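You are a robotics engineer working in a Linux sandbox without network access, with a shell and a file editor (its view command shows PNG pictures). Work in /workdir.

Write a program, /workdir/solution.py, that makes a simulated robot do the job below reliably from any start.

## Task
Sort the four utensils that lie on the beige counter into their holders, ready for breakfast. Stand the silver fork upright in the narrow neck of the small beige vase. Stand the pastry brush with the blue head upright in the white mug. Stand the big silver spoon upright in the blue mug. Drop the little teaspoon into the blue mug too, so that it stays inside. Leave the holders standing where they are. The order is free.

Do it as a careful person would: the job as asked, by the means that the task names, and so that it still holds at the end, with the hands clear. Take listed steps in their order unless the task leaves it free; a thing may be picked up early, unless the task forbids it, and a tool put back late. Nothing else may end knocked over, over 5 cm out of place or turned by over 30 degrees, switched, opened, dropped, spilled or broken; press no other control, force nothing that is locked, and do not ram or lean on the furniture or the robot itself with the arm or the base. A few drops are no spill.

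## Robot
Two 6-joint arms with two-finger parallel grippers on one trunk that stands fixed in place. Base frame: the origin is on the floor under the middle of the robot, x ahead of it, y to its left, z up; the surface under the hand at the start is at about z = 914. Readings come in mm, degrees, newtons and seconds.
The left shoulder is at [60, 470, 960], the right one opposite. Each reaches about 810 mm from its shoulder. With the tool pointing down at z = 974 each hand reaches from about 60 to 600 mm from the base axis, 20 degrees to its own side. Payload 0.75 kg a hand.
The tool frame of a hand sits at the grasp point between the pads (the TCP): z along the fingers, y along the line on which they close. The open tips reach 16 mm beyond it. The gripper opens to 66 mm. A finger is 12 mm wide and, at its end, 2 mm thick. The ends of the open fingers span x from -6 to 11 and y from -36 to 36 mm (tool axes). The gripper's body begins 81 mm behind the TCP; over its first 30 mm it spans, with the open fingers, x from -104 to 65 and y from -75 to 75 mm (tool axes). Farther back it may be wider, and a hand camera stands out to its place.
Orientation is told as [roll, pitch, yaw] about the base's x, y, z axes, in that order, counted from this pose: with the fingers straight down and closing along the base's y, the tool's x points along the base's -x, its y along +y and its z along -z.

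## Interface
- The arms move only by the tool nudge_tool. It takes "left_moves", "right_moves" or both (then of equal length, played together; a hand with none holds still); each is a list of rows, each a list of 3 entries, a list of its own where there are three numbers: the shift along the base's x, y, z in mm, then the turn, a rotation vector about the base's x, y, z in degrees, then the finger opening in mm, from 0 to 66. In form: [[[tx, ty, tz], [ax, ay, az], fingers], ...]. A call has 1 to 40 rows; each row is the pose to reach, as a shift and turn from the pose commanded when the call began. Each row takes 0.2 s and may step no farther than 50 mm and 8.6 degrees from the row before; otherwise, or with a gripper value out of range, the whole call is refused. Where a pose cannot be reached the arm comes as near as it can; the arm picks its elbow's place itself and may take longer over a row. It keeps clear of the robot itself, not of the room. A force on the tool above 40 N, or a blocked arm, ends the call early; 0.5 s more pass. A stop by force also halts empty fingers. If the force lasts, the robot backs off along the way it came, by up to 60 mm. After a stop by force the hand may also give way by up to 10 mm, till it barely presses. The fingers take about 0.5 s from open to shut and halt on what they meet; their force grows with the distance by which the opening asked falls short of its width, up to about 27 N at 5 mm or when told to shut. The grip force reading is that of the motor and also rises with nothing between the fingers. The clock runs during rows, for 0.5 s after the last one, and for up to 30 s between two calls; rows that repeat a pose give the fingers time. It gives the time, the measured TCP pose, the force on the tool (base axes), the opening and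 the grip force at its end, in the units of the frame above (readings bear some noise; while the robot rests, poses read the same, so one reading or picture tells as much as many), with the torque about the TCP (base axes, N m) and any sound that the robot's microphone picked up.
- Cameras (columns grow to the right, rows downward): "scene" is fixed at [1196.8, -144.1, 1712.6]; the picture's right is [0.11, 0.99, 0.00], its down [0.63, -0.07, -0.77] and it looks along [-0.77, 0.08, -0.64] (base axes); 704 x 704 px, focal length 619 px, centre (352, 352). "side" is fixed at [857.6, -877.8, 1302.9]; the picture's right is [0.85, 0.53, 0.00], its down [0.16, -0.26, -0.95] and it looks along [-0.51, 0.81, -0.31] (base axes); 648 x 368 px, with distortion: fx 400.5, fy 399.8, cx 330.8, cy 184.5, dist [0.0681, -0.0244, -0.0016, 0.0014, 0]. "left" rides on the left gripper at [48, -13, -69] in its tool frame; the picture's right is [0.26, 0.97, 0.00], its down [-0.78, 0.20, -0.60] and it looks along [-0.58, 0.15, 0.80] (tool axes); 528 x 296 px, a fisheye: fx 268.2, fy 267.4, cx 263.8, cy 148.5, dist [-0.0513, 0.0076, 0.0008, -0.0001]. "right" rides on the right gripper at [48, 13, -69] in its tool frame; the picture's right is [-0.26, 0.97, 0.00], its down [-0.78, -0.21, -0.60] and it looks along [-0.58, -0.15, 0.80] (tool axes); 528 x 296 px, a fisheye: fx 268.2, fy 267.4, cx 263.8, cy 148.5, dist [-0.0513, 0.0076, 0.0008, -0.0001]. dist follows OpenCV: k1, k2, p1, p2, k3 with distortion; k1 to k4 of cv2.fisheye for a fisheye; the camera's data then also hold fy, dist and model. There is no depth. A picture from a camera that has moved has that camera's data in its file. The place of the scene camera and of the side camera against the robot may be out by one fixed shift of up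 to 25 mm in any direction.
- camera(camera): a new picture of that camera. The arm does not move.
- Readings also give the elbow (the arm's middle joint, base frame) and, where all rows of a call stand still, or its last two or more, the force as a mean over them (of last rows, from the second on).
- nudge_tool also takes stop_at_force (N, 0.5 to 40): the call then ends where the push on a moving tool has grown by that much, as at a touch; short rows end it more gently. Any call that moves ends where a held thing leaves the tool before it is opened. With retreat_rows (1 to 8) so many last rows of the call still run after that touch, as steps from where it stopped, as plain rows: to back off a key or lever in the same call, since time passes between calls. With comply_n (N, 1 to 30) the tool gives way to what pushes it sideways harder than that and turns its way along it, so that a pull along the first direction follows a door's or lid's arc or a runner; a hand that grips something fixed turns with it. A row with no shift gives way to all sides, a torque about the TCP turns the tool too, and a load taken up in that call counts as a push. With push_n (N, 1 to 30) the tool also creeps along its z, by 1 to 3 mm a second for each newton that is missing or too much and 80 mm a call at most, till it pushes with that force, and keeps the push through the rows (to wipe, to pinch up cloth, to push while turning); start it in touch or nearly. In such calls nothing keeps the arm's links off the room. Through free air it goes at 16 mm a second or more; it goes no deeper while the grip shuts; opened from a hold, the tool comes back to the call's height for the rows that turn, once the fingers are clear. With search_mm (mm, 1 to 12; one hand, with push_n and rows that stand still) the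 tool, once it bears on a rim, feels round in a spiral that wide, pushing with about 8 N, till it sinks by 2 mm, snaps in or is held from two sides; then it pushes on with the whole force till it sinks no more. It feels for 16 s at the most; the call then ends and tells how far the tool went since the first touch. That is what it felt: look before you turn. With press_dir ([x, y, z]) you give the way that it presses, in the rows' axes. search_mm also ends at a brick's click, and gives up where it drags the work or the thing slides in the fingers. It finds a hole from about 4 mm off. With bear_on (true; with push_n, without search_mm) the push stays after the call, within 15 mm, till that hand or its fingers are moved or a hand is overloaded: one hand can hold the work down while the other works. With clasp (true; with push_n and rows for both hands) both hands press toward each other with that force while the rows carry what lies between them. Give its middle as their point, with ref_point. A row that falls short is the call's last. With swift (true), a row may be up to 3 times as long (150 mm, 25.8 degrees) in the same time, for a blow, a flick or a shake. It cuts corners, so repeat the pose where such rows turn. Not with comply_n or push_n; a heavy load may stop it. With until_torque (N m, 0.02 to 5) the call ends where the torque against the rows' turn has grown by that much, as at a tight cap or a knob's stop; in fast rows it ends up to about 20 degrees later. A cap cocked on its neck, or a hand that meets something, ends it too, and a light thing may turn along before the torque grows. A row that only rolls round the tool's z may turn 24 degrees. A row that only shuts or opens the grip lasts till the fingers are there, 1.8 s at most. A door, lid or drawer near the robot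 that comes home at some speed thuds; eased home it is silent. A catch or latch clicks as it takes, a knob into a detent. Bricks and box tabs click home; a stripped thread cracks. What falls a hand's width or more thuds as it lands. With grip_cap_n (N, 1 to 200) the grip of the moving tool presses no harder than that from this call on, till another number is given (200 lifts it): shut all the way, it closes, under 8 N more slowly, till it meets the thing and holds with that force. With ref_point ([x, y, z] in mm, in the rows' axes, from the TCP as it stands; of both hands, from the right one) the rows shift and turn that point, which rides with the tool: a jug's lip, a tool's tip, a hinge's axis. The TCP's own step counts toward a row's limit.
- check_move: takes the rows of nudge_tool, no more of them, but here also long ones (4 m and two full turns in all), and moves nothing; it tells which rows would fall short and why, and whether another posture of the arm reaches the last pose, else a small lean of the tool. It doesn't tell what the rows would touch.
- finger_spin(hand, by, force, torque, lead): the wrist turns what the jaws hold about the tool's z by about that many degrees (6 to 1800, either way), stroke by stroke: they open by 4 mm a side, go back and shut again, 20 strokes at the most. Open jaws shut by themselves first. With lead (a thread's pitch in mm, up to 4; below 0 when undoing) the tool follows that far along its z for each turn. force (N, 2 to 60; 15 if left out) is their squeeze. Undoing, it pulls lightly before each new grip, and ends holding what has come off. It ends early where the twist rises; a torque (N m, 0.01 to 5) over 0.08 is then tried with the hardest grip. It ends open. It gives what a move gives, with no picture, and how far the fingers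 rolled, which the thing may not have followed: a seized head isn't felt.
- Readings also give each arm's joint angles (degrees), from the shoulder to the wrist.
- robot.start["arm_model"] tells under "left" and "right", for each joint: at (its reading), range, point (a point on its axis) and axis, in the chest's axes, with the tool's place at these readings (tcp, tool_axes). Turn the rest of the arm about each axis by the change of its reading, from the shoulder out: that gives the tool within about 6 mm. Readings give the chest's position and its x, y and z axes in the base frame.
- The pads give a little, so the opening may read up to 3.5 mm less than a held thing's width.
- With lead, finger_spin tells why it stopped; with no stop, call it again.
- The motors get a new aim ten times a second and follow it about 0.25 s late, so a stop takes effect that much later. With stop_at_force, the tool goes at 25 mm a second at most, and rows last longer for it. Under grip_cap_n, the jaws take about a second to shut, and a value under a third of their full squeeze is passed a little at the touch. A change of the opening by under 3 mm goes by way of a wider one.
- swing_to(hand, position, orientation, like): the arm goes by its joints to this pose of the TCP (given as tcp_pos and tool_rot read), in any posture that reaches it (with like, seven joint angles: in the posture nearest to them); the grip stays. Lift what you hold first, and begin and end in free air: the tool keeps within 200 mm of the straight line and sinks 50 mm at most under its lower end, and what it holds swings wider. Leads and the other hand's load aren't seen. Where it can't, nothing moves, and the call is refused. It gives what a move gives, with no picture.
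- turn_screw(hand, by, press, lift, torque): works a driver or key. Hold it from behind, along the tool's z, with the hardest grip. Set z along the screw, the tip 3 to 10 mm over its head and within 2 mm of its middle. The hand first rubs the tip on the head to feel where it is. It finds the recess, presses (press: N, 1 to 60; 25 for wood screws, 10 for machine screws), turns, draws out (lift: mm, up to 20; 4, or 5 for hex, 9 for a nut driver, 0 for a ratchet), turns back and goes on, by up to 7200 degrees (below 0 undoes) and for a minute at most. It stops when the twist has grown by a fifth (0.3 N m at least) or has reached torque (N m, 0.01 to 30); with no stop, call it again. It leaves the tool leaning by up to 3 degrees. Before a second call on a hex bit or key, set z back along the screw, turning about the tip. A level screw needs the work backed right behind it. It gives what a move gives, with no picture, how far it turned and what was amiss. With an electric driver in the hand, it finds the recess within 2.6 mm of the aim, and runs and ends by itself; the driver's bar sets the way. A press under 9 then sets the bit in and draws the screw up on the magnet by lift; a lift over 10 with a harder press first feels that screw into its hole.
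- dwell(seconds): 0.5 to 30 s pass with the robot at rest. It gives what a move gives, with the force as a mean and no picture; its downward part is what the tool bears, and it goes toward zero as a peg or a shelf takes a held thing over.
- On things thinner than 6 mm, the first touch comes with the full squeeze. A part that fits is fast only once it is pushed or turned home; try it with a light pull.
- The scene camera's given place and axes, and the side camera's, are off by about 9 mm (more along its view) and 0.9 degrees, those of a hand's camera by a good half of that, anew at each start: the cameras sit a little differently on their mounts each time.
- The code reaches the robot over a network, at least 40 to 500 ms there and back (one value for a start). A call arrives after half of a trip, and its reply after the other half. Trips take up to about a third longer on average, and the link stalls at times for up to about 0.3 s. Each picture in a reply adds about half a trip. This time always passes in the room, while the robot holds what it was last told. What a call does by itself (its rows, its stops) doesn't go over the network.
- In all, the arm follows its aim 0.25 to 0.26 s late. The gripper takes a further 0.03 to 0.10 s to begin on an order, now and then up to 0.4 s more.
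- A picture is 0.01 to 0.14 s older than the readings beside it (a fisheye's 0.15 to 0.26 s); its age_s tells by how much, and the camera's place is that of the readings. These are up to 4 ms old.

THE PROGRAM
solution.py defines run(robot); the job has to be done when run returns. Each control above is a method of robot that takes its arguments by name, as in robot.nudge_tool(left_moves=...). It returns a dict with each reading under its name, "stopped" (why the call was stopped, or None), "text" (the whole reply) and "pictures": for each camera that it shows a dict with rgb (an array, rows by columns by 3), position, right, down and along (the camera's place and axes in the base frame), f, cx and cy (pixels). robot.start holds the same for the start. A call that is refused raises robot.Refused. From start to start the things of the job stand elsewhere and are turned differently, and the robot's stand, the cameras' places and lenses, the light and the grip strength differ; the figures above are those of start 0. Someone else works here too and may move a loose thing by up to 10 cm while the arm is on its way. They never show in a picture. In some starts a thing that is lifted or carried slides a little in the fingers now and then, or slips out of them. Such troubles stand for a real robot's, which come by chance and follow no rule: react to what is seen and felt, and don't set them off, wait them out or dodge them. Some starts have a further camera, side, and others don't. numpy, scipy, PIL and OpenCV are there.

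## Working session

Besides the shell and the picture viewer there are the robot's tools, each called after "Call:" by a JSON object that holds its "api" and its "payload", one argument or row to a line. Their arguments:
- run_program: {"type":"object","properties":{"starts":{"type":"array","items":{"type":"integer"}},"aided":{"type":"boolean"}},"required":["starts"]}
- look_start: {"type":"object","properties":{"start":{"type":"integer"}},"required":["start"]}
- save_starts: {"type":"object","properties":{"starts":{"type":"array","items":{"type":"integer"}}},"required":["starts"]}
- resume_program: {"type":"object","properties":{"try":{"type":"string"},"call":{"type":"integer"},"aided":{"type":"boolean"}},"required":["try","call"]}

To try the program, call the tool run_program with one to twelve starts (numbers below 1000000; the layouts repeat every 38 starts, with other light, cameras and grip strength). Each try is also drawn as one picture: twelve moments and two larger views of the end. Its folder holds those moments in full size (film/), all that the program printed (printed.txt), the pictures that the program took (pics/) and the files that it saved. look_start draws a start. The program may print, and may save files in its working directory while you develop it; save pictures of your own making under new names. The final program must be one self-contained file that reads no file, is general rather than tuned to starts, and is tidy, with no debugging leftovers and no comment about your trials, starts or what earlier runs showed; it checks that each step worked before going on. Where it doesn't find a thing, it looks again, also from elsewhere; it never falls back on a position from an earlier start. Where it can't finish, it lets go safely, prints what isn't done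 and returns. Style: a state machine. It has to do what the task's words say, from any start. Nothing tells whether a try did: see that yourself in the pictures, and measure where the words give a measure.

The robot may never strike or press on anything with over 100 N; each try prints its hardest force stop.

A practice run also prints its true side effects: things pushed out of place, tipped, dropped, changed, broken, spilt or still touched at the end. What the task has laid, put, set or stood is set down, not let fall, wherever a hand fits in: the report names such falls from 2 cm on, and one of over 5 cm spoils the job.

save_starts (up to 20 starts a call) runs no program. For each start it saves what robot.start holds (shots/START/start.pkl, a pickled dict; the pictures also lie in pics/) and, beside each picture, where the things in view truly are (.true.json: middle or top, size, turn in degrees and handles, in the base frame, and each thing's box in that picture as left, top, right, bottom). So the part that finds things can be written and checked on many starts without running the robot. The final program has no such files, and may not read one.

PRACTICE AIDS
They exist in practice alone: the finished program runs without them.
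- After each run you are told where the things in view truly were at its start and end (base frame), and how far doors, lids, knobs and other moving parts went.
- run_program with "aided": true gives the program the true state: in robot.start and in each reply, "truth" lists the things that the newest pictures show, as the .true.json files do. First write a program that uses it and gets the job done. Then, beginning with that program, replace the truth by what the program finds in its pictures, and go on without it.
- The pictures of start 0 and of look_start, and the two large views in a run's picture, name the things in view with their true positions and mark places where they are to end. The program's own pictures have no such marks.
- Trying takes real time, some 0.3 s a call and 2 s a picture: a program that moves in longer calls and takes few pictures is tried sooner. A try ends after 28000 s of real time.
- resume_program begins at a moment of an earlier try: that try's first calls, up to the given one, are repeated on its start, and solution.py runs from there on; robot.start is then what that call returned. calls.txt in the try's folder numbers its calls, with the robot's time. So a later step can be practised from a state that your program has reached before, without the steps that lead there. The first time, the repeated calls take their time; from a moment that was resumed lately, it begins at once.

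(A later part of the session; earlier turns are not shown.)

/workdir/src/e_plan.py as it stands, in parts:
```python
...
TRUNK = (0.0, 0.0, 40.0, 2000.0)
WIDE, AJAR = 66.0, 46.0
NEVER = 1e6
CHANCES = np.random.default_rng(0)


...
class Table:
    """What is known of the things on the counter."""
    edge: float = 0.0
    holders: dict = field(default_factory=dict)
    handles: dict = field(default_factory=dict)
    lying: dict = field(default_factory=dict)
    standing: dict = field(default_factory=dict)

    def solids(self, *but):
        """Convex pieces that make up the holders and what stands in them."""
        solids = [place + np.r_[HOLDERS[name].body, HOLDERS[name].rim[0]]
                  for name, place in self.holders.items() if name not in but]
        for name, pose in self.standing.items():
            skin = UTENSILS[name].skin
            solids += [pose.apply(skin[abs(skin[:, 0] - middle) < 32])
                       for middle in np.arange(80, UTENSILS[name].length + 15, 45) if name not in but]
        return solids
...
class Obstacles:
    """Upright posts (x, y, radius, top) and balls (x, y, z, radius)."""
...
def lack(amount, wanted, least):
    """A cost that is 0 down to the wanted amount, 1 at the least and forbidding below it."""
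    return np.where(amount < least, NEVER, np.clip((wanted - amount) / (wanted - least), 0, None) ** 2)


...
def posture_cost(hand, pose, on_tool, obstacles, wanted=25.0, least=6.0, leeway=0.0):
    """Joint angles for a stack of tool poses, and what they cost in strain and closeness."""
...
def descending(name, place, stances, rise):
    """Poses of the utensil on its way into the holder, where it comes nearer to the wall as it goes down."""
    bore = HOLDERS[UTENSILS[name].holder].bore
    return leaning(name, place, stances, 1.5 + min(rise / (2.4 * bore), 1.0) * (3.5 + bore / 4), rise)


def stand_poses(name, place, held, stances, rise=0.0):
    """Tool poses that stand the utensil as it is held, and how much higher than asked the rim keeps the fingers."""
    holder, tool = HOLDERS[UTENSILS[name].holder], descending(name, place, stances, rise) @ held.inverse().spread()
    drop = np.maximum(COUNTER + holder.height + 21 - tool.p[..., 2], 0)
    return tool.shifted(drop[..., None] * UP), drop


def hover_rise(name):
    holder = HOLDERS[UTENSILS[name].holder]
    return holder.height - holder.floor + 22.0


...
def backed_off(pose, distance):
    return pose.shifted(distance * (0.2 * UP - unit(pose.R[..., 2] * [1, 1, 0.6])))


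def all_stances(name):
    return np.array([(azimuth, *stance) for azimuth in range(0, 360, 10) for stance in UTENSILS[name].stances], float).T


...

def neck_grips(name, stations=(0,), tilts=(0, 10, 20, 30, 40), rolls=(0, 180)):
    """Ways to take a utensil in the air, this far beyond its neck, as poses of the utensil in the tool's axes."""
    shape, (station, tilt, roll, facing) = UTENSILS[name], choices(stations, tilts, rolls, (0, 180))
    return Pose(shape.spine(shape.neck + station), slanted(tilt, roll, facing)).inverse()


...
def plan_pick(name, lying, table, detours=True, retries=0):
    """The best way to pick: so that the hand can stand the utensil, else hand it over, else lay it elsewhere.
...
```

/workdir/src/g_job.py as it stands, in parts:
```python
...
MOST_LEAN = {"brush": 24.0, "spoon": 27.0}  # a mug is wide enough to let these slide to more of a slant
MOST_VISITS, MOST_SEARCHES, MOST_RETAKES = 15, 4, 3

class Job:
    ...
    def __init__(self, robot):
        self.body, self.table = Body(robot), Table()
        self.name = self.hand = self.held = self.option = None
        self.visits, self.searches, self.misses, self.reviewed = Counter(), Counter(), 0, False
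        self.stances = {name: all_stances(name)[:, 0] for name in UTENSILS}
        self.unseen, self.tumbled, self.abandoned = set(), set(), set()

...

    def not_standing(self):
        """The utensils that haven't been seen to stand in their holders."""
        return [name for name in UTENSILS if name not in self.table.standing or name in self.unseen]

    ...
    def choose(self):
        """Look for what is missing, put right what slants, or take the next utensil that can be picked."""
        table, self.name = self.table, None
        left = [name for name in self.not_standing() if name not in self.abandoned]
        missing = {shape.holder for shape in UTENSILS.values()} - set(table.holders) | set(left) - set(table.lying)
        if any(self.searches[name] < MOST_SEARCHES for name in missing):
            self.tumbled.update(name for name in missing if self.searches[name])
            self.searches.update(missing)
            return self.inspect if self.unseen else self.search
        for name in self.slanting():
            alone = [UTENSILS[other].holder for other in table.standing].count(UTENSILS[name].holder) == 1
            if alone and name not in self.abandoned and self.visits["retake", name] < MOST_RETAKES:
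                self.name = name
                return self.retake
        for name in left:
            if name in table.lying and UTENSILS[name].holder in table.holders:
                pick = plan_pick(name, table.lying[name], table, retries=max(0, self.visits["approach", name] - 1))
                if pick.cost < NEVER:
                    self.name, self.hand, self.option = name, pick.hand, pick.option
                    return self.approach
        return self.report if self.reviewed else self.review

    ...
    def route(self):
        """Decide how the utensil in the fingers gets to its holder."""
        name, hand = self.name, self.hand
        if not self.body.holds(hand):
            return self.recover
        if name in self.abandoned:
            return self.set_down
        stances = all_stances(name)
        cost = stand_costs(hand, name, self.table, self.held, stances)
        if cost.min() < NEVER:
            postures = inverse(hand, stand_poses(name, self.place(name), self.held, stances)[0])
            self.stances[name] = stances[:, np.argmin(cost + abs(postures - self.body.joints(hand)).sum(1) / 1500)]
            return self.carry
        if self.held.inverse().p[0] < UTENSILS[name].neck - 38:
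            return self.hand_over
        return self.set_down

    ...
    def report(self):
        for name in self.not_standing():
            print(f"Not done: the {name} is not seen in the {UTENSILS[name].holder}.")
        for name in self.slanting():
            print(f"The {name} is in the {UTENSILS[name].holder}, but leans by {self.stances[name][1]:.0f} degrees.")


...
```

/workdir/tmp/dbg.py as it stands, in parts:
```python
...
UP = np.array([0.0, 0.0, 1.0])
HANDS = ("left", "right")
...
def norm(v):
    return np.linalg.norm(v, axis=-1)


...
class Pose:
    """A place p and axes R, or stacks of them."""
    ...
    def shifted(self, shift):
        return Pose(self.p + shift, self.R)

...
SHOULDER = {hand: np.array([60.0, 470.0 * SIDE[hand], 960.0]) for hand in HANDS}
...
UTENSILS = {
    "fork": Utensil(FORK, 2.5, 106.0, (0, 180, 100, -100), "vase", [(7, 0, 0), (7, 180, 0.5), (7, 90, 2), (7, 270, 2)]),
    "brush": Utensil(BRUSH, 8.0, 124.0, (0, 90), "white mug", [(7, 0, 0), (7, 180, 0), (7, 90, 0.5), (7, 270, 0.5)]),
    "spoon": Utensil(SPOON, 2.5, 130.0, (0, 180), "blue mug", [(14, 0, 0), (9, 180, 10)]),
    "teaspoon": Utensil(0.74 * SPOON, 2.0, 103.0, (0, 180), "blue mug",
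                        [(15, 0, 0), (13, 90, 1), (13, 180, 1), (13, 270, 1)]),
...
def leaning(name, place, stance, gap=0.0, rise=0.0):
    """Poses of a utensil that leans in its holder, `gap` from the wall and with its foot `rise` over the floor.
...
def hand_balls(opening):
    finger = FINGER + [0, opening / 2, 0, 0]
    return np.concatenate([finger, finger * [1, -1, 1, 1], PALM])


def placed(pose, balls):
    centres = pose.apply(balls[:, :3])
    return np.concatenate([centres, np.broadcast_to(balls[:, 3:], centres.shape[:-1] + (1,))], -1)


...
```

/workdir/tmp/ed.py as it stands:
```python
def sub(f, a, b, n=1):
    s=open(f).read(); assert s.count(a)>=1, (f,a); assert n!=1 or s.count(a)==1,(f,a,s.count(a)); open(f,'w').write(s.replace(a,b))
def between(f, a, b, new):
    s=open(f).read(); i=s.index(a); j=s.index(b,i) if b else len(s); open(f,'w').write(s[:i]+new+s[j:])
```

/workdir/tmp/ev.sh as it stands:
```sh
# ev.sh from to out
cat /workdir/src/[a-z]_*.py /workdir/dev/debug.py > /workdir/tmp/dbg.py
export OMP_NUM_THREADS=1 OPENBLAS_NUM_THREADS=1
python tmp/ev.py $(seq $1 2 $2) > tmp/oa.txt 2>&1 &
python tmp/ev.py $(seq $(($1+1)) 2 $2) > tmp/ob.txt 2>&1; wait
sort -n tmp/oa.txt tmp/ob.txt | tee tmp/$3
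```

```bash
cd /workdir; grep -n "all_stances\|least_stand_costs" src/*.py dev/v_*.py; PYTHONPATH=tmp python - <<'E'
from ed import *
f='src/e_plan.py'
sub(f,'''    standing: dict = field(default_factory=dict)
''','''    standing: dict = field(default_factory=dict)
    hindrance: dict = field(default_factory=dict)
''')
between(f,'def all_stances(name):','def neck_grips','''def all_stances(name, table):
    hindrance = table.hindrance.get(name, np.zeros(len(AZIMUTHS)))
    return np.array([(azimuth, lean, roll, cost + extra) for azimuth, extra in zip(AZIMUTHS, hindrance)
                     for lean, roll, cost in UTENSILS[name].stances]).T


def stand_costs(hand, name, table, held, stances, leeway=0.0):
    """What each stance costs, for one way of holding the utensil or for a stack of them."""
    place, obstacles, top = table.holders[UTENSILS[name].holder], table.obstacles(name), hover_rise(name)
    slender = Obstacles(np.array([TRUNK]), obstacles.balls)  # these may fit between the open fingers
    poses, drop = stand_poses(name, place, held, stances)
    flat = Pose(poses.p.reshape(-1, 3), poses.R.reshape(-1, 3, 3))
    descent = [flat.shifted(rise * UP) for rise in (0.0, top / 2, top)]
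    stages = [(pose, hand_balls(0.0), slender) for pose in descent]
    stages += [(pose, hand_balls(AJAR), obstacles) for pose in (*descent, backed_off(flat, 50.0))]
    cost = np.max([posture_cost(hand, *stage, 22.0, 5.0, leeway)[1] for stage in stages], 0)
    gap = slender.gap(np.concatenate([placed(descending(name, place, stances, rise), UTENSILS[name].balls)
                                      for rise in (0, 30, 60)], 1))
    crowding = np.interp(gap, [-16.0 - leeway, -13.0, -7.0, 0.0, 7.0, 14.0], [9.0, 9.0, 2.2, 1.0, 0.25, 0.0], NEVER)
    falling = lack(-drop, 0.0, (-40.0 if name == "teaspoon" else -13.0) - leeway)
    return cost.reshape(drop.shape) + stances[3] + crowding + falling


def least_stand_costs(hand, name, table, held):
    return stand_costs(hand, name, table, held, all_stances(name, table)).min(-1)


def hindrance(name, follower, table):
    """For each azimuth of a utensil's lean: how much harder than usual it makes it to add another to the holder."""
    place, grips, costs = table.holders[UTENSILS[name].holder], neck_grips(follower, tilts=(0, 20, 40)), []
    for azimuth in AZIMUTHS:
        pose = leaning(name, place, np.array([azimuth, *UTENSILS[name].stances[0]]))
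        then = replace(table, standing={**table.standing, name: pose})
        costs.append(min(least_stand_costs(hand, follower, then, grips).min() for hand in HANDS))
    costs = np.clip(costs, 3.5, 18.0)
    return costs - costs.min()


''')
sub(f,'NEVER = 1e6\n','NEVER = 1e6\nAZIMUTHS = np.arange(0.0, 360.0, 10.0)\n')
g='src/g_job.py'
sub(g,'all_stances(name)[:, 0]','all_stances(name, self.table)[:, 0]')
sub(g,'stances = all_stances(name)\n','stances = all_stances(name, self.table)\n')
sub(g,'''        for name in left:
            if name in table.lying and UTENSILS[name].holder in table.holders:
                pick = plan_pick(name, table.lying[name], table, retries=max(0, self.visits["approach", name] - 1))
                if pick.cost < NEVER:
                    self.name, self.hand, self.option = name, pick.hand, pick.option
                    return self.approach
''','''        ready = [name for name in left if name in table.lying and UTENSILS[name].holder in table.holders]
        for name in sorted(ready, key=self.remoteness, reverse=True):
            if name == "spoon" and "teaspoon" in left:
                table.hindrance[name] = hindrance(name, "teaspoon", table)
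            pick = plan_pick(name, table.lying[name], table, retries=max(0, self.visits["approach", name] - 1))
            if pick.cost < NEVER:
                self.name, self.hand, self.option = name, pick.hand, pick.option
                return self.approach
''')
sub(g,'''    def not_standing(self):''','''    def remoteness(self, name):
        """How far the utensil's holder is beyond easy reach; such holders come first, while little is in the way."""
        return max(0.0, min(norm(self.place(name) - shoulder) for shoulder in SHOULDER.values()) - EASY_REACH)

    def not_standing(self):''')
sub(g,'MOST_VISITS, MOST','EASY_REACH = 620.0\nMOST_VISITS, MOST')
sub(g,'''but leans by {self.stances[name][1]:.0f} degrees.")''','''but seems to slant.")''')
E
awk 'length>120' src/*.py; time bash tmp/ev.sh 0 37 ev_1.txt
```

```text
src/e_plan.py:149:def all_stances(name):
src/e_plan.py:168:def least_stand_costs(hand, name, table, held):
src/e_plan.py:169:    return stand_costs(hand, name, table, held, all_stances(name)).min(-1)
src/e_plan.py:184:    return least_stand_costs(OTHER[giver], name, table, grips) + 2 * closeness
src/e_plan.py:202:               lambda hand, held: least_stand_costs(hand, name, table, held)),
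src/e_plan.py:285:        onward = least_stand_costs(hand, name, table, grips)
src/g_job.py:22:        self.stances = {name: all_stances(name)[:, 0] for name in UTENSILS}
src/g_job.py:308:        stances = all_stances(name)
0  116 13s fo:R az240/0 c0.4 | br:R az250/0 c0.0 | H sp:R az90/0 c0.0 | te:L az270/270 c3.3 fing32 own-6 drop5 |
Interrupted in carry: the arm fell short
1  118 11s H fo:L az300/0 c0.3 | br:R az120/180 c0.0 | sp:L az110/0 c0.0 | te:L az270/270 c3.3 fing26 own-6 drop4 |
2  138 22s H fo:L az300/0 c0.4 | br:R az100/180 c0.0 | SET sp:L az80/0 c0.0 | te:L az270/270 c3.3 fing17 own-6 drop2 |
3  109 10s fo:R az250/0 c0.4 | br:R az110/180 c0.0 | sp:L az60/0 c0.5 | te:L az210/0 c2.5 fing20 own-6 drop5 |
4  121 12s H fo:L az120/180 c0.9 | rec br:R az170/0 c0.5 | sp:L az100/0 c0.0 | te:L az250/270 c3.4 fing17 own-7 drop5 |
5  108 10s fo:R az240/0 c0.5 | br:R az160/0 c0.0 | sp:L az90/0 c0.0 | te:L az260/270 c3.3 fing29 own-6 drop5 |
6  108 10s fo:R az270/0 c0.3 | br:R az290/0 c0.0 | sp:L az100/0 c0.0 | te:L az260/270 c3.3 fing26 own-6 drop5 |
7  117 14s H fo:L az350/0 c0.6 | br:L az140/0 c0.2 | sp:L az90/0 c0.0 | te:L az270/270 c3.3 fing33 own-6 drop5 |
8  109 11s fo:R az260/0 c0.4 | br:R az160/0 c0.0 | sp:L az90/0 c0.0 | te:L az270/270 c3.3 fing26 own-6 drop4 |
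9  120 9s H fo:L az310/0 c0.5 | br:R az260/0 c0.0 | sp:L az80/0 c0.0 | te:L az220/0 c2.6 fing45 own-7 drop7 |
10  107 9s fo:R az250/0 c0.4 | sp:L az100/0 c0.0 | te:L az240/270 c3.9 fing18 own-7 drop5 | br:R az270/0 c0.0 |
11  120 11s H fo:L az120/180 c0.9 | br:R az170/0 c0.9 | sp:L az100/0 c0.0 | te:L az260/270 c3.3 fing22 own-6 drop4 |
12  105 14s fo:R az280/0 c0.4 | br:R az290/0 c0.0 | sp:L az70/0 c0.0 | te:L az210/0 c2.6 fing49 own-7 drop8 |
13  117 11s fo:R az240/0 c0.4 | br:R az300/0 c0.0 | H sp:R az30/0 c0.3 | te:L az200/0 c2.3 fing58 own-6 drop8 |
14  106 14s fo:R az260/0 c0.4 | br:R az150/0 c0.0 | sp:L az60/0 c0.1 | te:L az200/0 c2.9 fing13 own-7 drop13 |
15  106 15s fo:R az190/0 c0.3 | br:R az290/0 c0.0 | sp:L az180/0 c0.4 | te:L az0/90 c3.2 fing32 own-6 drop5 |
16  110 13s fo:R az260/0 c0.3 | br:R az270/0 c0.0 | sp:L az90/0 c0.1 | te:L az250/270 c3.3 fing26 own-6 drop5 |
17  105 13s fo:R az240/0 c0.4 | br:R az280/0 c0.0 | sp:L az80/0 c0.0 | te:L az220/0 c2.7 fing50 own-7 drop5 |
18  108 13s fo:R az240/0 c0.4 | br:R az120/180 c0.0 | sp:L az210/0 c0.1 | te:L az70/0 c2.8 fing46 own-7 drop12 |
19  106 13s fo:R az250/0 c0.3 | br:R az270/0 c0.0 | sp:L az90/0 c0.0 | te:L az250/270 c3.3 fing26 own-6 drop5 |
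20  109 15s fo:R az270/0 c0.4 | br:R az280/0 c0.0 | sp:L az80/0 c0.0 | te:L az270/270 c3.3 fing33 own-6 drop5 |
21  108 14s fo:R az240/0 c0.3 | br:R az170/0 c0.4 | sp:L az100/0 c0.0 | te:L az270/270 c3.3 fing30 own-6 drop5 |
22  108 16s fo:R az290/0 c0.4 | br:R az100/180 c0.0 | sp:L az60/0 c0.1 | te:L az240/270 c3.2 fing18 own-6 drop5 |
23  104 16s fo:R az210/0 c1.6 | br:R az180/0 c0.0 | sp:L az80/0 c0.0 | te:L az270/270 c3.3 fing33 own-6 drop5 |
24  124 13s fo:R az250/0 c0.4 | br:R az160/0 c0.0 | H sp:R az10/0 c0.0 | H te:R az190/180 c3.3 fing35 own-4 drop10 |
25  107 13s fo:R az240/0 c0.4 | br:R az210/0 c0.1 | sp:L az70/0 c0.0 | te:L az270/270 c3.3 fing34 own-6 drop5 |
26  127 7s H sp:R az250/180 c11.0 | te:L az120/0 c3.4 fing48 own-7 drop9 | fo:R az250/0 c0.6 | H br:L az140/180 c0.5 |
27  114 9s fo:R az240/0 c0.4 | sp:L az110/0 c0.0 | H te:R az280/90 c3.4 fing27 own-6 drop13 | br:R az180/0 c0.0 |
28  190 24s SET SET SET SET SET fo:R az250/0 c1.2 | br:R az280/0 c0.0 | sp:L az80/0 c0.7 | te:L az260/270 c3.2 fing32 own-6 drop4 |
29  107 12s fo:R az260/0 c0.4 | br:R az300/0 c0.0 | sp:L az100/0 c0.0 | te:L az240/270 c4.5 fing15 own-7 drop8 |
30  109 11s fo:R az260/0 c0.4 | br:R az290/0 c0.0 | sp:L az80/0 c0.4 | te:L az240/270 c3.4 fing29 own-6 drop5 |
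31  108 11s fo:R az260/0 c0.4 | br:R az10/180 c0.0 | sp:L az70/0 c0.0 | te:L az210/0 c2.7 fing52 own-7 drop5 |
32  118 11s H fo:L az120/180 c0.9 | br:R az260/0 c0.0 | sp:L az200/0 c0.0 | te:L az50/0 c3.7 fing35 own-6 drop23 |
33  107 11s fo:R az230/0 c0.7 | br:R az290/0 c0.0 | sp:L az80/0 c0.0 | te:L az260/270 c3.3 fing32 own-6 drop5 |
34  139 12s H fo:L az120/180 c0.9 | H br:L az170/180 c0.0 | sp:L az80/0 c0.0 | H te:R az220/180 c3.3 fing27 own-5 drop12 |
35  107 10s fo:R az250/0 c0.4 | br:R az130/0 c0.0 | sp:L az80/0 c0.0 | te:L az250/270 c3.3 fing18 own-6 drop5 |
36  118 8s fo:R az260/0 c0.4 | sp:L az90/0 c0.0 | te:L az270/270 c3.2 fing32 own-6 drop5 | H br:L az140/180 c0.0 |
37  119 13s fo:R az250/0 c0.4 | br:R az280/0 c0.0 | H sp:R az80/0 c0.0 | te:L az250/270 c3.3 fing30 own-6 drop5 |
real	4m12.073s
user	7m55.672s
sys	0m1.555s
```

```bash
cd /workdir && cmp solution.py tmp/final_024.py && echo same; cat build.sh; wc -l src/*; cat tmp/ev.sh; diff -r src tmp/src_024
```

```text
same
#!/bin/bash
cd /workdir
cat src/[a-z]_*.py > solution.py
[ "$1" = final ] || cat dev/debug.py $1 >> solution.py
python -c "import ast;ast.parse(open('solution.py').read())" && wc -l solution.py
  255 src/a_geom.py
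  131 src/b_calib.py
  145 src/c_shapes.py
  351 src/d_sight.py
  373 src/e_plan.py
  209 src/f_body.py
  546 src/g_job.py
 2010 total
# ev.sh from to out
cat /workdir/src/[a-z]_*.py /workdir/dev/debug.py > /workdir/tmp/dbg.py
export OMP_NUM_THREADS=1 OPENBLAS_NUM_THREADS=1
python tmp/ev.py $(seq $1 2 $2) > tmp/oa.txt 2>&1 &
python tmp/ev.py $(seq $(($1+1)) 2 $2) > tmp/ob.txt 2>&1; wait
sort -n tmp/oa.txt tmp/ob.txt | tee tmp/$3
diff -r src/d_sight.py tmp/src_024/d_sight.py
209c209
<     chart = Chart(3.0, (90.0, -500.0), (700.0, 500.0))
---
>     chart = Chart(3.0, (150.0, -500.0), (700.0, 500.0))
diff -r src/e_plan.py tmp/src_024/e_plan.py
11d10
< AZIMUTHS = np.arange(0.0, 360.0, 10.0)
27d25
<     hindrance: dict = field(default_factory=dict)
151,154c149,150
< def all_stances(name, table):
<     hindrance = table.hindrance.get(name, np.zeros(len(AZIMUTHS)))
<     return np.array([(azimuth, lean, roll, cost + extra) for azimuth, extra in zip(AZIMUTHS, hindrance)
<                      for lean, roll, cost in UTENSILS[name].stances]).T
---
> def all_stances(name):
>     return np.array([(azimuth, *stance) for azimuth in range(0, 360, 10) for stance in UTENSILS[name].stances], float).T
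160d155
<     slender = Obstacles(np.array([TRUNK]), obstacles.balls)  # these may fit between the open fingers
163,169c158,163
<     descent = [flat.shifted(rise * UP) for rise in (0.0, top / 2, top)]
<     stages = [(pose, hand_balls(0.0), slender) for pose in descent]
<     stages += [(pose, hand_balls(AJAR), obstacles) for pose in (*descent, backed_off(flat, 50.0))]
<     cost = np.max([posture_cost(hand, *stage, 22.0, 5.0, leeway)[1] for stage in stages], 0)
<     gap = slender.gap(np.concatenate([placed(descending(name, place, stances, rise), UTENSILS[name].balls)
<                                       for rise in (0, 30, 60)], 1))
<     crowding = np.interp(gap, [-16.0 - leeway, -13.0, -7.0, 0.0, 7.0, 14.0], [9.0, 9.0, 2.2, 1.0, 0.25, 0.0], NEVER)
---
>     stages = (flat, flat.shifted(top / 2 * UP), flat.shifted(top * UP), backed_off(flat, 50.0))
>     cost = np.max([posture_cost(hand, stage, hand_balls(AJAR), obstacles, 22.0, 5.0, leeway)[1] for stage in stages], 0)
>     own = np.concatenate([placed(descending(name, place, stances, rise), UTENSILS[name].balls)
>                           for rise in (0, 30, 60)], 1)
>     gap = Obstacles(np.array([TRUNK]), obstacles.balls).gap(own)
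>     crowding = np.interp(gap, [-13.0, -7.0, 0.0, 7.0, 14.0], [9.0, 2.2, 1.0, 0.25, 0.0])
175,186c169
<     return stand_costs(hand, name, table, held, all_stances(name, table)).min(-1)
< 
< 
< def hindrance(name, follower, table):
<     """For each azimuth of a utensil's lean: how much harder than usual it makes it to add another to the holder."""
<     place, grips, costs = table.holders[UTENSILS[name].holder], neck_grips(follower, tilts=(0, 20, 40)), []
<     for azimuth in AZIMUTHS:
<         pose = leaning(name, place, np.array([azimuth, *UTENSILS[name].stances[0]]))
<         then = replace(table, standing={**table.standing, name: pose})
<         costs.append(min(least_stand_costs(hand, follower, then, grips).min() for hand in HANDS))
<     costs = np.clip(costs, 3.5, 18.0)
<     return costs - costs.min()
---
>     return stand_costs(hand, name, table, held, all_stances(name)).min(-1)
diff -r src/g_job.py tmp/src_024/g_job.py
12d11
< EASY_REACH = 620.0
23c22
<         self.stances = {name: all_stances(name, self.table)[:, 0] for name in UTENSILS}
---
>         self.stances = {name: all_stances(name)[:, 0] for name in UTENSILS}
93,96d91
<     def remoteness(self, name):
<         """How far the utensil's holder is beyond easy reach; such holders come first, while little is in the way."""
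<         return max(0.0, min(norm(self.place(name) - shoulder) for shoulder in SHOULDER.values()) - EASY_REACH)
< 
214,221c209,214
<         ready = [name for name in left if name in table.lying and UTENSILS[name].holder in table.holders]
<         for name in sorted(ready, key=self.remoteness, reverse=True):
<             if name == "spoon" and "teaspoon" in left:
<                 table.hindrance[name] = hindrance(name, "teaspoon", table)
<             pick = plan_pick(name, table.lying[name], table, retries=max(0, self.visits["approach", name] - 1))
<             if pick.cost < NEVER:
<                 self.name, self.hand, self.option = name, pick.hand, pick.option
<                 return self.approach
---
>         for name in left:
>             if name in table.lying and UTENSILS[name].holder in table.holders:
>                 pick = plan_pick(name, table.lying[name], table, retries=max(0, self.visits["approach", name] - 1))
>                 if pick.cost < NEVER:
>                     self.name, self.hand, self.option = name, pick.hand, pick.option
>                     return self.approach
315c308
<         stances = all_stances(name, self.table)
---
>         stances = all_stances(name)
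542c535
<             print(f"The {name} is in the {UTENSILS[name].holder}, but seems to slant.")
---
>             print(f"The {name} is in the {UTENSILS[name].holder}, but leans by {self.stances[name][1]:.0f} degrees.")
```

```bash
cd /workdir && cat src/e_plan.py
```

```text
# ------------------------------------------------------------------ planning

LOWEST = np.array([-100.0, -60.0, 26.0, -166.0, 17.0, -166.0])
HIGHEST = np.array([100.0, 66.0, 150.0, 166.0, 118.0, 166.0])
HOME = np.array([0.0, -19.0, 91.0, 0.0, 108.0, 0.0])
TRUNK = (0.0, 0.0, 40.0, 2000.0)
WIDE, AJAR = 66.0, 46.0
NEVER = 1e6
AZIMUTHS = np.arange(0.0, 360.0, 10.0)
CHANCES = np.random.default_rng(0)


class Halted(Exception):
    """A move could not be made, or ended early."""


@dataclass
class Table:
    """What is known of the things on the counter."""
    edge: float = 0.0
    holders: dict = field(default_factory=dict)
    handles: dict = field(default_factory=dict)
    lying: dict = field(default_factory=dict)
    standing: dict = field(default_factory=dict)
    hindrance: dict = field(default_factory=dict)

    def solids(self, *but):
        """Convex pieces that make up the holders and what stands in them."""
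        solids = [place + np.r_[HOLDERS[name].body, HOLDERS[name].rim[0]]
                  for name, place in self.holders.items() if name not in but]
        for name, pose in self.standing.items():
            skin = UTENSILS[name].skin
            solids += [pose.apply(skin[abs(skin[:, 0] - middle) < 32])
                       for middle in np.arange(80, UTENSILS[name].length + 15, 45) if name not in but]
        return solids

    def has_room(self, name, place):
        """Whether a holder could stand there, beside the others."""
        return all(norm(place - self.holders[other]) > HOLDERS[name].radius + HOLDERS[other].radius - 8
                   for other in self.holders if other != name)

    def obstacles(self, but=None, robot=()):
        posts = [TRUNK] + [(*place[:2], radius, COUNTER + top)
                           for name, place in self.holders.items() for radius, top in HOLDERS[name].posts]
        balls = [placed(Pose(self.holders[name], about(2, yaw)), HANDLE) for name, yaw in self.handles.items()]
        balls += [placed(pose, UTENSILS[name].balls)
                  for name, pose in [*self.lying.items(), *self.standing.items()] if name != but]
        return Obstacles(np.array(posts), np.concatenate(balls + list(robot) + [[[0.0, 0.0, 0.0, 0.0]]]))


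@dataclass
class Obstacles:
    """Upright posts (x, y, radius, top) and balls (x, y, z, radius)."""
    posts: np.ndarray
    balls: np.ndarray

    def gap(self, balls):
        """The least distance from a set of balls (or a stack of sets) to an obstacle."""
        flat, gaps = balls.reshape(-1, 4), []
        for some in np.array_split(flat, 1 + len(flat) // 5000):
            aside = cdist(some[:, :2], self.posts[:, :2]) - self.posts[:, 2]
            over = some[:, 2:3] - self.posts[:, 3]
            to_posts = np.hypot(np.maximum(aside, 0), np.maximum(over, 0)) + np.minimum(np.maximum(aside, over), 0)
            to_balls = cdist(some[:, :3], self.balls[:, :3]) - self.balls[:, 3]
            gaps.append(np.c_[to_posts, to_balls].min(1) - some[:, 3])
        return np.concatenate(gaps).reshape(balls.shape[:-1]).min(-1)


def headroom(balls):
    return (balls[..., 2] - balls[..., 3]).min(-1) - COUNTER


def lack(amount, wanted, least):
    """A cost that is 0 down to the wanted amount, 1 at the least and forbidding below it."""
    return np.where(amount < least, NEVER, np.clip((wanted - amount) / (wanted - least), 0, None) ** 2)


def strain(q, leeway=0.0):
    """The cost of postures near the joints' limits, the full stretch or the wrist's singularity."""
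    return lack(np.minimum(q - LOWEST, HIGHEST - q).min(-1), 16.0, -leeway)


def posture_cost(hand, pose, on_tool, obstacles, wanted=25.0, least=6.0, leeway=0.0):
    """Joint angles for a stack of tool poses, and what they cost in strain and closeness."""
    q = inverse(hand, pose)
    cost = strain(q, leeway)
    usable = cost < NEVER
    if usable.any():
        balls = np.concatenate([placed(pose[usable], on_tool), arm_balls(hand, q[usable])], -2)
        cost[usable] += 3 * lack(obstacles.gap(balls), wanted, least - leeway)
        cost[usable] += lack(headroom(balls[:, 2 * len(FINGER):]), 20.0, 5.0)
    return q, cost


def slanted(tilt, roll, facing):
    """A tool's axes in a utensil's: pointing at its face, tilted toward its foot, rolled about its length."""
    return about(0, roll) @ about(1, tilt) @ about(2, facing) @ TOOL_DOWN


def pick_poses(name, lying, options):
    """Tool poses with the fingertips on the counter, shut on the utensil."""
    shape, (station, tilt, roll, facing) = UTENSILS[name], options
    R = about(2, bearing(lying.R[:, 0])) @ slanted(tilt, roll, facing)
    spine = lying.apply(shape.spine(station))
    x, y, z = np.moveaxis(R[..., 2, :], -1, 0)
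    height = 16.3 * -z + np.maximum(6.2 * x, -10.3 * x) + (shape.half_width(station) + 2) * abs(y)
    return Pose(spine + R[..., 2] * ((COUNTER + height - spine[..., 2]) / z)[..., None], R)


def above(hand, pose, height):
    """The pose raised from the counter and, higher up, drawn a little toward the shoulder."""
    return pose.shifted(height * UP + 0.25 * max(0.0, height - 30) * unit((SHOULDER[hand] - pose.p) * [1, 1, 0]))


def pick_costs(hand, name, lying, options, obstacles, leeway=0.0):
    poses, (station, tilt, roll, _) = pick_poses(name, lying, options), options
    cost = np.max([posture_cost(hand, above(hand, poses, height), hand_balls(AJAR), obstacles, 22.0, 4.0, leeway)[1]
                   for height in (0.0, 30.0, 80.0)], axis=0)
    raised_finger = 2 * UTENSILS[name].half_width(station) * sind(roll)
    return poses, cost + (roll / 12) ** 2 + (raised_finger / 3.5) ** 2 + (tilt / 50) ** 4


def descending(name, place, stances, rise):
    """Poses of the utensil on its way into the holder, where it comes nearer to the wall as it goes down."""
    bore = HOLDERS[UTENSILS[name].holder].bore
    return leaning(name, place, stances, 1.5 + min(rise / (2.4 * bore), 1.0) * (3.5 + bore / 4), rise)


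def stand_poses(name, place, held, stances, rise=0.0):
    """Tool poses that stand the utensil as it is held, and how much higher than asked the rim keeps the fingers."""
    holder, tool = HOLDERS[UTENSILS[name].holder], descending(name, place, stances, rise) @ held.inverse().spread()
    drop = np.maximum(COUNTER + holder.height + 21 - tool.p[..., 2], 0)
    return tool.shifted(drop[..., None] * UP), drop


def hover_rise(name):
    holder = HOLDERS[UTENSILS[name].holder]
    return holder.height - holder.floor + 22.0


def withdrawn(pose, distance):
    return pose.shifted(-distance * pose.R[..., 2])


def backed_off(pose, distance):
    return pose.shifted(distance * (0.2 * UP - unit(pose.R[..., 2] * [1, 1, 0.6])))


def all_stances(name, table):
    hindrance = table.hindrance.get(name, np.zeros(len(AZIMUTHS)))
    return np.array([(azimuth, lean, roll, cost + extra) for azimuth, extra in zip(AZIMUTHS, hindrance)
                     for lean, roll, cost in UTENSILS[name].stances]).T


def stand_costs(hand, name, table, held, stances, leeway=0.0):
    """What each stance costs, for one way of holding the utensil or for a stack of them."""
    place, obstacles, top = table.holders[UTENSILS[name].holder], table.obstacles(name), hover_rise(name)
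    slender = Obstacles(np.array([TRUNK]), obstacles.balls)  # these may fit between the open fingers
    poses, drop = stand_poses(name, place, held, stances)
    flat = Pose(poses.p.reshape(-1, 3), poses.R.reshape(-1, 3, 3))
    descent = [flat.shifted(rise * UP) for rise in (0.0, top / 2, top)]
    stages = [(pose, hand_balls(0.0), slender) for pose in descent]
    stages += [(pose, hand_balls(AJAR), obstacles) for pose in (*descent, backed_off(flat, 50.0))]
    cost = np.max([posture_cost(hand, *stage, 22.0, 5.0, leeway)[1] for stage in stages], 0)
    gap = slender.gap(np.concatenate([placed(descending(name, place, stances, rise), UTENSILS[name].balls)
                                      for rise in (0, 30, 60)], 1))
    crowding = np.interp(gap, [-16.0 - leeway, -13.0, -7.0, 0.0, 7.0, 14.0], [9.0, 9.0, 2.2, 1.0, 0.25, 0.0], NEVER)
    falling = lack(-drop, 0.0, (-40.0 if name == "teaspoon" else -13.0) - leeway)
    return cost.reshape(drop.shape) + stances[3] + crowding + falling


def least_stand_costs(hand, name, table, held):
    return stand_costs(hand, name, table, held, all_stances(name, table)).min(-1)


def hindrance(name, follower, table):
    """For each azimuth of a utensil's lean: how much harder than usual it makes it to add another to the holder."""
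    place, grips, costs = table.holders[UTENSILS[name].holder], neck_grips(follower, tilts=(0, 20, 40)), []
    for azimuth in AZIMUTHS:
        pose = leaning(name, place, np.array([azimuth, *UTENSILS[name].stances[0]]))
        then = replace(table, standing={**table.standing, name: pose})
        costs.append(min(least_stand_costs(hand, follower, then, grips).min() for hand in HANDS))
    costs = np.clip(costs, 3.5, 18.0)
    return costs - costs.min()


def neck_grips(name, stations=(0,), tilts=(0, 10, 20, 30, 40), rolls=(0, 180)):
    """Ways to take a utensil in the air, this far beyond its neck, as poses of the utensil in the tool's axes."""
    shape, (station, tilt, roll, facing) = UTENSILS[name], choices(stations, tilts, rolls, (0, 180))
    return Pose(shape.spine(shape.neck + station), slanted(tilt, roll, facing)).inverse()


def passing_costs(giver, name, table, held):
    """What it costs the other hand to take the utensil by each of the neck grips, and to stand it."""
    grips, balls, palm = neck_grips(name), hand_balls(AJAR), 2 * len(FINGER)
    taking = placed(held.spread() @ grips.inverse(), balls)[..., None, :, :]
    gaps = norm(balls[:, None, :3] - taking[..., :3]) - balls[:, None, 3] - taking[..., 3]
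    closeness = lack(gaps.min((-1, -2)), 35.0, 12.0) + lack(gaps[..., palm:, palm:].min((-1, -2)), 130.0, 50.0)
    return least_stand_costs(OTHER[giver], name, table, grips) + 2 * closeness


@dataclass
class Pick:
    cost: float
    hand: str
    option: np.ndarray


def plan_pick(name, lying, table, detours=True, retries=0):
    """The best way to pick: so that the hand can stand the utensil, else hand it over, else lay it elsewhere.

    On a retry, it is one of the nearly best ways.
    """
    neck, length, obstacles = UTENSILS[name].neck, UTENSILS[name].length, table.obstacles(name)
    tilts, rolls = (0, -10, 10, -20, 20, -30, 30, -40, 40), (0, -7, 7, -13, 13, -20, 20)
    routes = [((neck - 12, neck - 6, neck), tilts, rolls,
               lambda hand, held: least_stand_costs(hand, name, table, held)),
              ((neck - 58, neck - 50), tilts, rolls,
               lambda hand, held: 4 + passing_costs(hand, name, table, held).min(-1)),
              (np.linspace(15, length - 15, 10), (*tilts, -52, 52), (*rolls, -30, 30),
               lambda hand, held: 12.0 + 3 * retries)]
    best = Pick(NEVER, "", np.zeros(4))
    for *ranges, onward in routes if detours else routes[:1]:
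        options = choices(*ranges, (0, 180))
        for hand in HANDS:
            poses, cost = pick_costs(hand, name, lying, options, obstacles)
            cost += abs(neck - options[0]) / 60 + CHANCES.uniform(0, 0.5 * retries, len(cost))
            few = np.argsort(cost)[:min(80, (cost < best.cost).sum())]
            if len(few):
                total = cost[few] + onward(hand, poses[few].inverse() @ lying)
                if total.min() < best.cost:
                    best = Pick(total.min(), hand, options[:, few[total.argmin()]])
        if best.cost < 4:
            break
    return best


def plan_set_down(hand, name, held, table):
    """A tool pose that lays the utensil on a free spot, if possible one from which it can be stood; and how it lies."""
    shape, obstacles, count = UTENSILS[name], table.obstacles(name), 4000
    places = CHANCES.uniform([table.edge + 110, -550, -180], [720, 550, 180], (count, 3))
    level = frame(-np.cross(np.cross(held.R[:, 0], UP), held.R[:, 0]), held.R[:, 0]).T
    postures = np.concatenate([about(1, [-40, -20, 0, 0, 0, 20, 40]) @ level, TOOL_DOWN[None]])
    R = about(2, places[:, 2]) @ CHANCES.choice(postures, count)
    places[:, 2] = bearing(R @ held.R[:, 0])
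    lying = lying_at(shape, nearest_rest(shape, level @ held.R))(places)
    middle = held.point(shape.spine(shape.length / 2))
    tool = Pose(on_counter(places[:, :2]) - R @ middle, R)
    lowest = np.minimum(headroom(placed(tool, hand_balls(10.0))),
                        (tool @ held).apply(shape.skin)[..., 2].min(1) - COUNTER)
    tool = tool.shifted((1 - lowest[:, None]) * UP)
    cost = lack(obstacles.gap(placed(lying, shape.balls)), 70.0, 20.0) + (lowest / 15) ** 2
    cost += np.max([posture_cost(hand, above(hand, tool, height), hand_balls(AJAR), obstacles)[1]
                    for height in (0, 80)], 0)
    few = [k for k in np.argsort(cost)[:12] if cost[k] < NEVER]
    if not few:
        raise Halted("there is no free spot")
    best = min(few, key=lambda k: cost[k] + min(8.0, plan_pick(name, lying[k], table, False).cost))
    return tool[best], lying[best]


def plan_handover(giver, name, held, table, now):
    """Where the giver presents the utensil, and how the other hand is to hold it."""
    taker, obstacles, count = OTHER[giver], table.obstacles(name), 60000
    grips, onward = neck_grips(name), passing_costs(giver, name, table, held)
    if onward.min() >= NEVER:
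        return None
    which = CHANCES.choice(np.flatnonzero(onward < NEVER), count)
    giving = Pose(CHANCES.uniform([table.edge + 90, -200, 1080], [620, 200, 1250], (count, 3)),
                  Rotation.random(count, random_state=CHANCES).as_matrix())
    taking = giving @ held @ grips[which].inverse()
    cost = onward[which] + strain(inverse(giver, giving)) + strain(inverse(taker, taking))
    cost += (giving.p[:, 2] - 1080) / 300 + lack(giving.p[:, 0] - table.edge, 200.0, 60.0)
    cost += abs(inverse(giver, giving) - now).sum(1) / 600
    few = np.argsort(cost)[:600]
    giving, taking, cost = giving[few], taking[few], cost[few]
    carried = np.concatenate([hand_balls(AJAR), placed(held, UTENSILS[name].balls)])
    for back in (0.0, 70.0):
        cost += posture_cost(giver, withdrawn(giving, back), carried, obstacles, 70.0, 35.0)[1]
        cost += posture_cost(taker, withdrawn(taking, back), hand_balls(AJAR), obstacles, 70.0, 35.0)[1]
    best = cost.argmin()
    return (giving[best], grips[which[few[best]]]) if cost[best] < NEVER else None


def drawn_out(tool, standing):
    """The tool's poses on the way that draws a slanting utensil out of its holder, clear of rim and wall."""
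    return [tool.shifted(distance * unit(standing.R[:, 0] + UP)) for distance in (60.0, 120.0)]


def following(tool, before, now):
    """The tool's pose, moved along with a utensil but not rolled with it."""
    return Pose((now @ before.inverse() @ tool).p, turn(np.degrees(np.cross(before.R[:, 0], now.R[:, 0]))) @ tool.R)


def plan_retake(name, table):
    """Which hand takes a utensil out of its holder, at what pose, and how it holds it once the pads have squared it."""
    standing, obstacles, tilts = table.standing[name], table.obstacles(name), (0, 10, 20, 30, 40, 48)
    grips, best, least = neck_grips(name, (4, 11), tilts), None, NEVER
    for hand in HANDS:
        onward = least_stand_costs(hand, name, table, grips)
        for twist in (0, -12, 12, -24, 24):
            poses = standing @ neck_grips(name, (4, 11), tilts, (twist, twist + 180)).inverse()
            stages = (poses, withdrawn(poses, 35.0), withdrawn(poses, 70.0), *drawn_out(poses, standing))
            cost = np.max([posture_cost(hand, stage, hand_balls(AJAR), obstacles, 22.0, 7.0)[1] for stage in stages], 0)
            cost += onward + (twist / 18) ** 2
            if cost.min() < least:
                best, least = (hand, poses[cost.argmin()], grips[cost.argmin()]), cost.min()
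    return best


def plan_look(hand, camera_on_tool, targets, obstacles, dislike):
    """Joint angles from which the hand's camera sees the targets; dislike(direction, distance) rates viewpoints."""
    count, middle = 3000, targets.mean(0)
    azimuth, elevation, distance, roll = CHANCES.uniform([-180, 12, 200, -25], [180, 85, 520, 25], (count, 4)).T
    outward = cosd(elevation)[:, None] * heading(azimuth) + sind(elevation)[:, None] * UP
    axes = frame(-outward, heading(azimuth + 90)) @ about(2, roll + 180 * (np.arange(count) % 2))
    camera = Pose(middle + distance[:, None] * outward, axes)
    tool = camera @ camera_on_tool.inverse()
    cost = dislike(outward, distance) + strain(inverse(hand, tool))
    few = np.argsort(cost)[:300]
    q, closeness = posture_cost(hand, tool[few], hand_balls(WIDE), obstacles, 80.0, 40.0)
    cost = cost[few] + closeness + lack(headroom(placed(tool[few], hand_balls(WIDE))), 90.0, 50.0)
    for target in targets:
        line = target + unit(camera.p[few] - target)[:, None] * np.linspace(50, distance[few], 20).T[..., None]
        cost += 1.5 * (obstacles.gap(np.concatenate([line, np.zeros_like(line[..., :1])], -1)) < 3)
    return q[cost.argmin()] if cost.min() < NEVER else None


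def plan_path(hand, start, goal, on_tool, obstacles, edge):
    """Joint angles to pass through on a clear way; None if there is none.

    It prefers the hand to be beyond x = edge, and higher than the holders, since those may be moved unseen.
    """
    ends = np.array([start, goal])
    tools = forward(hand, ends)
    inward = unit((SHOULDER[hand] - tools.p) * [1, 1, 0])
    nodes = [ends] + [inverse(hand, tools.shifted(up * UP + back * inward))
                      for up in (0, 50, 110, 180) for back in (0, 60, 150) if up or back]
    scatter = CHANCES.normal([0, -15, 0, 0, 0, 0], [12, 15, 20, 20, 20, 20], (40, 6))
    nodes = np.concatenate(nodes + [start + CHANCES.uniform(0, 1, (40, 1)) * (goal - start) + scatter])
    nodes = nodes[(strain(nodes) < NEVER) | (np.arange(len(nodes)) < 2)]

    def gaps_and_heights(q):
        balls = robot_balls(hand, q, on_tool)
        return np.minimum(obstacles.gap(balls), headroom(balls)), headroom(balls[:, :len(on_tool)])

    def trouble(a, b):
        q = np.linspace(a, b, 8 + int(abs(b - a) @ [0.5, 0.5, 0.4, 0.15, 0.2, 0.1]))
        places, (gaps, heights) = forward(hand, q).p, gaps_and_heights(q)
        allowed = (end_gaps - 2 + 0.3 * cdist(places, tools.p)).min(1)
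        if (gaps < np.minimum(allowed - 12, 10)).any():
            return NEVER
        wanted_heights = np.minimum((end_heights + 0.5 * cdist(places, tools.p)).min(1), MUG.height + 15)
        shortfalls = [25 * (np.minimum(allowed, 45) - gaps), 4 * (wanted_heights - heights), 2 * (edge - places[:, 0])]
        return np.maximum(shortfalls, 0).max(1).sum()

    (end_gaps, end_heights), tried = gaps_and_heights(ends), set()
    lengths = 25 + norm((nodes[:, None] - nodes) * [3, 3, 2, 1, 1, 0.7])
    while True:
        total, before = dijkstra(lengths, indices=0, return_predecessors=True)
        if total[1] >= NEVER:
            return None
        way = [1]
        while way[0]:
            way.insert(0, before[way[0]])
        untried = [leg for leg in zip(way, way[1:]) if leg not in tried]
        if not untried:
            return nodes[way[1:]]
        for a, b in untried:
            lengths[a, b] = lengths[b, a] = lengths[a, b] + trouble(nodes[a], nodes[b])
            tried |= {(a, b), (b, a)}
```

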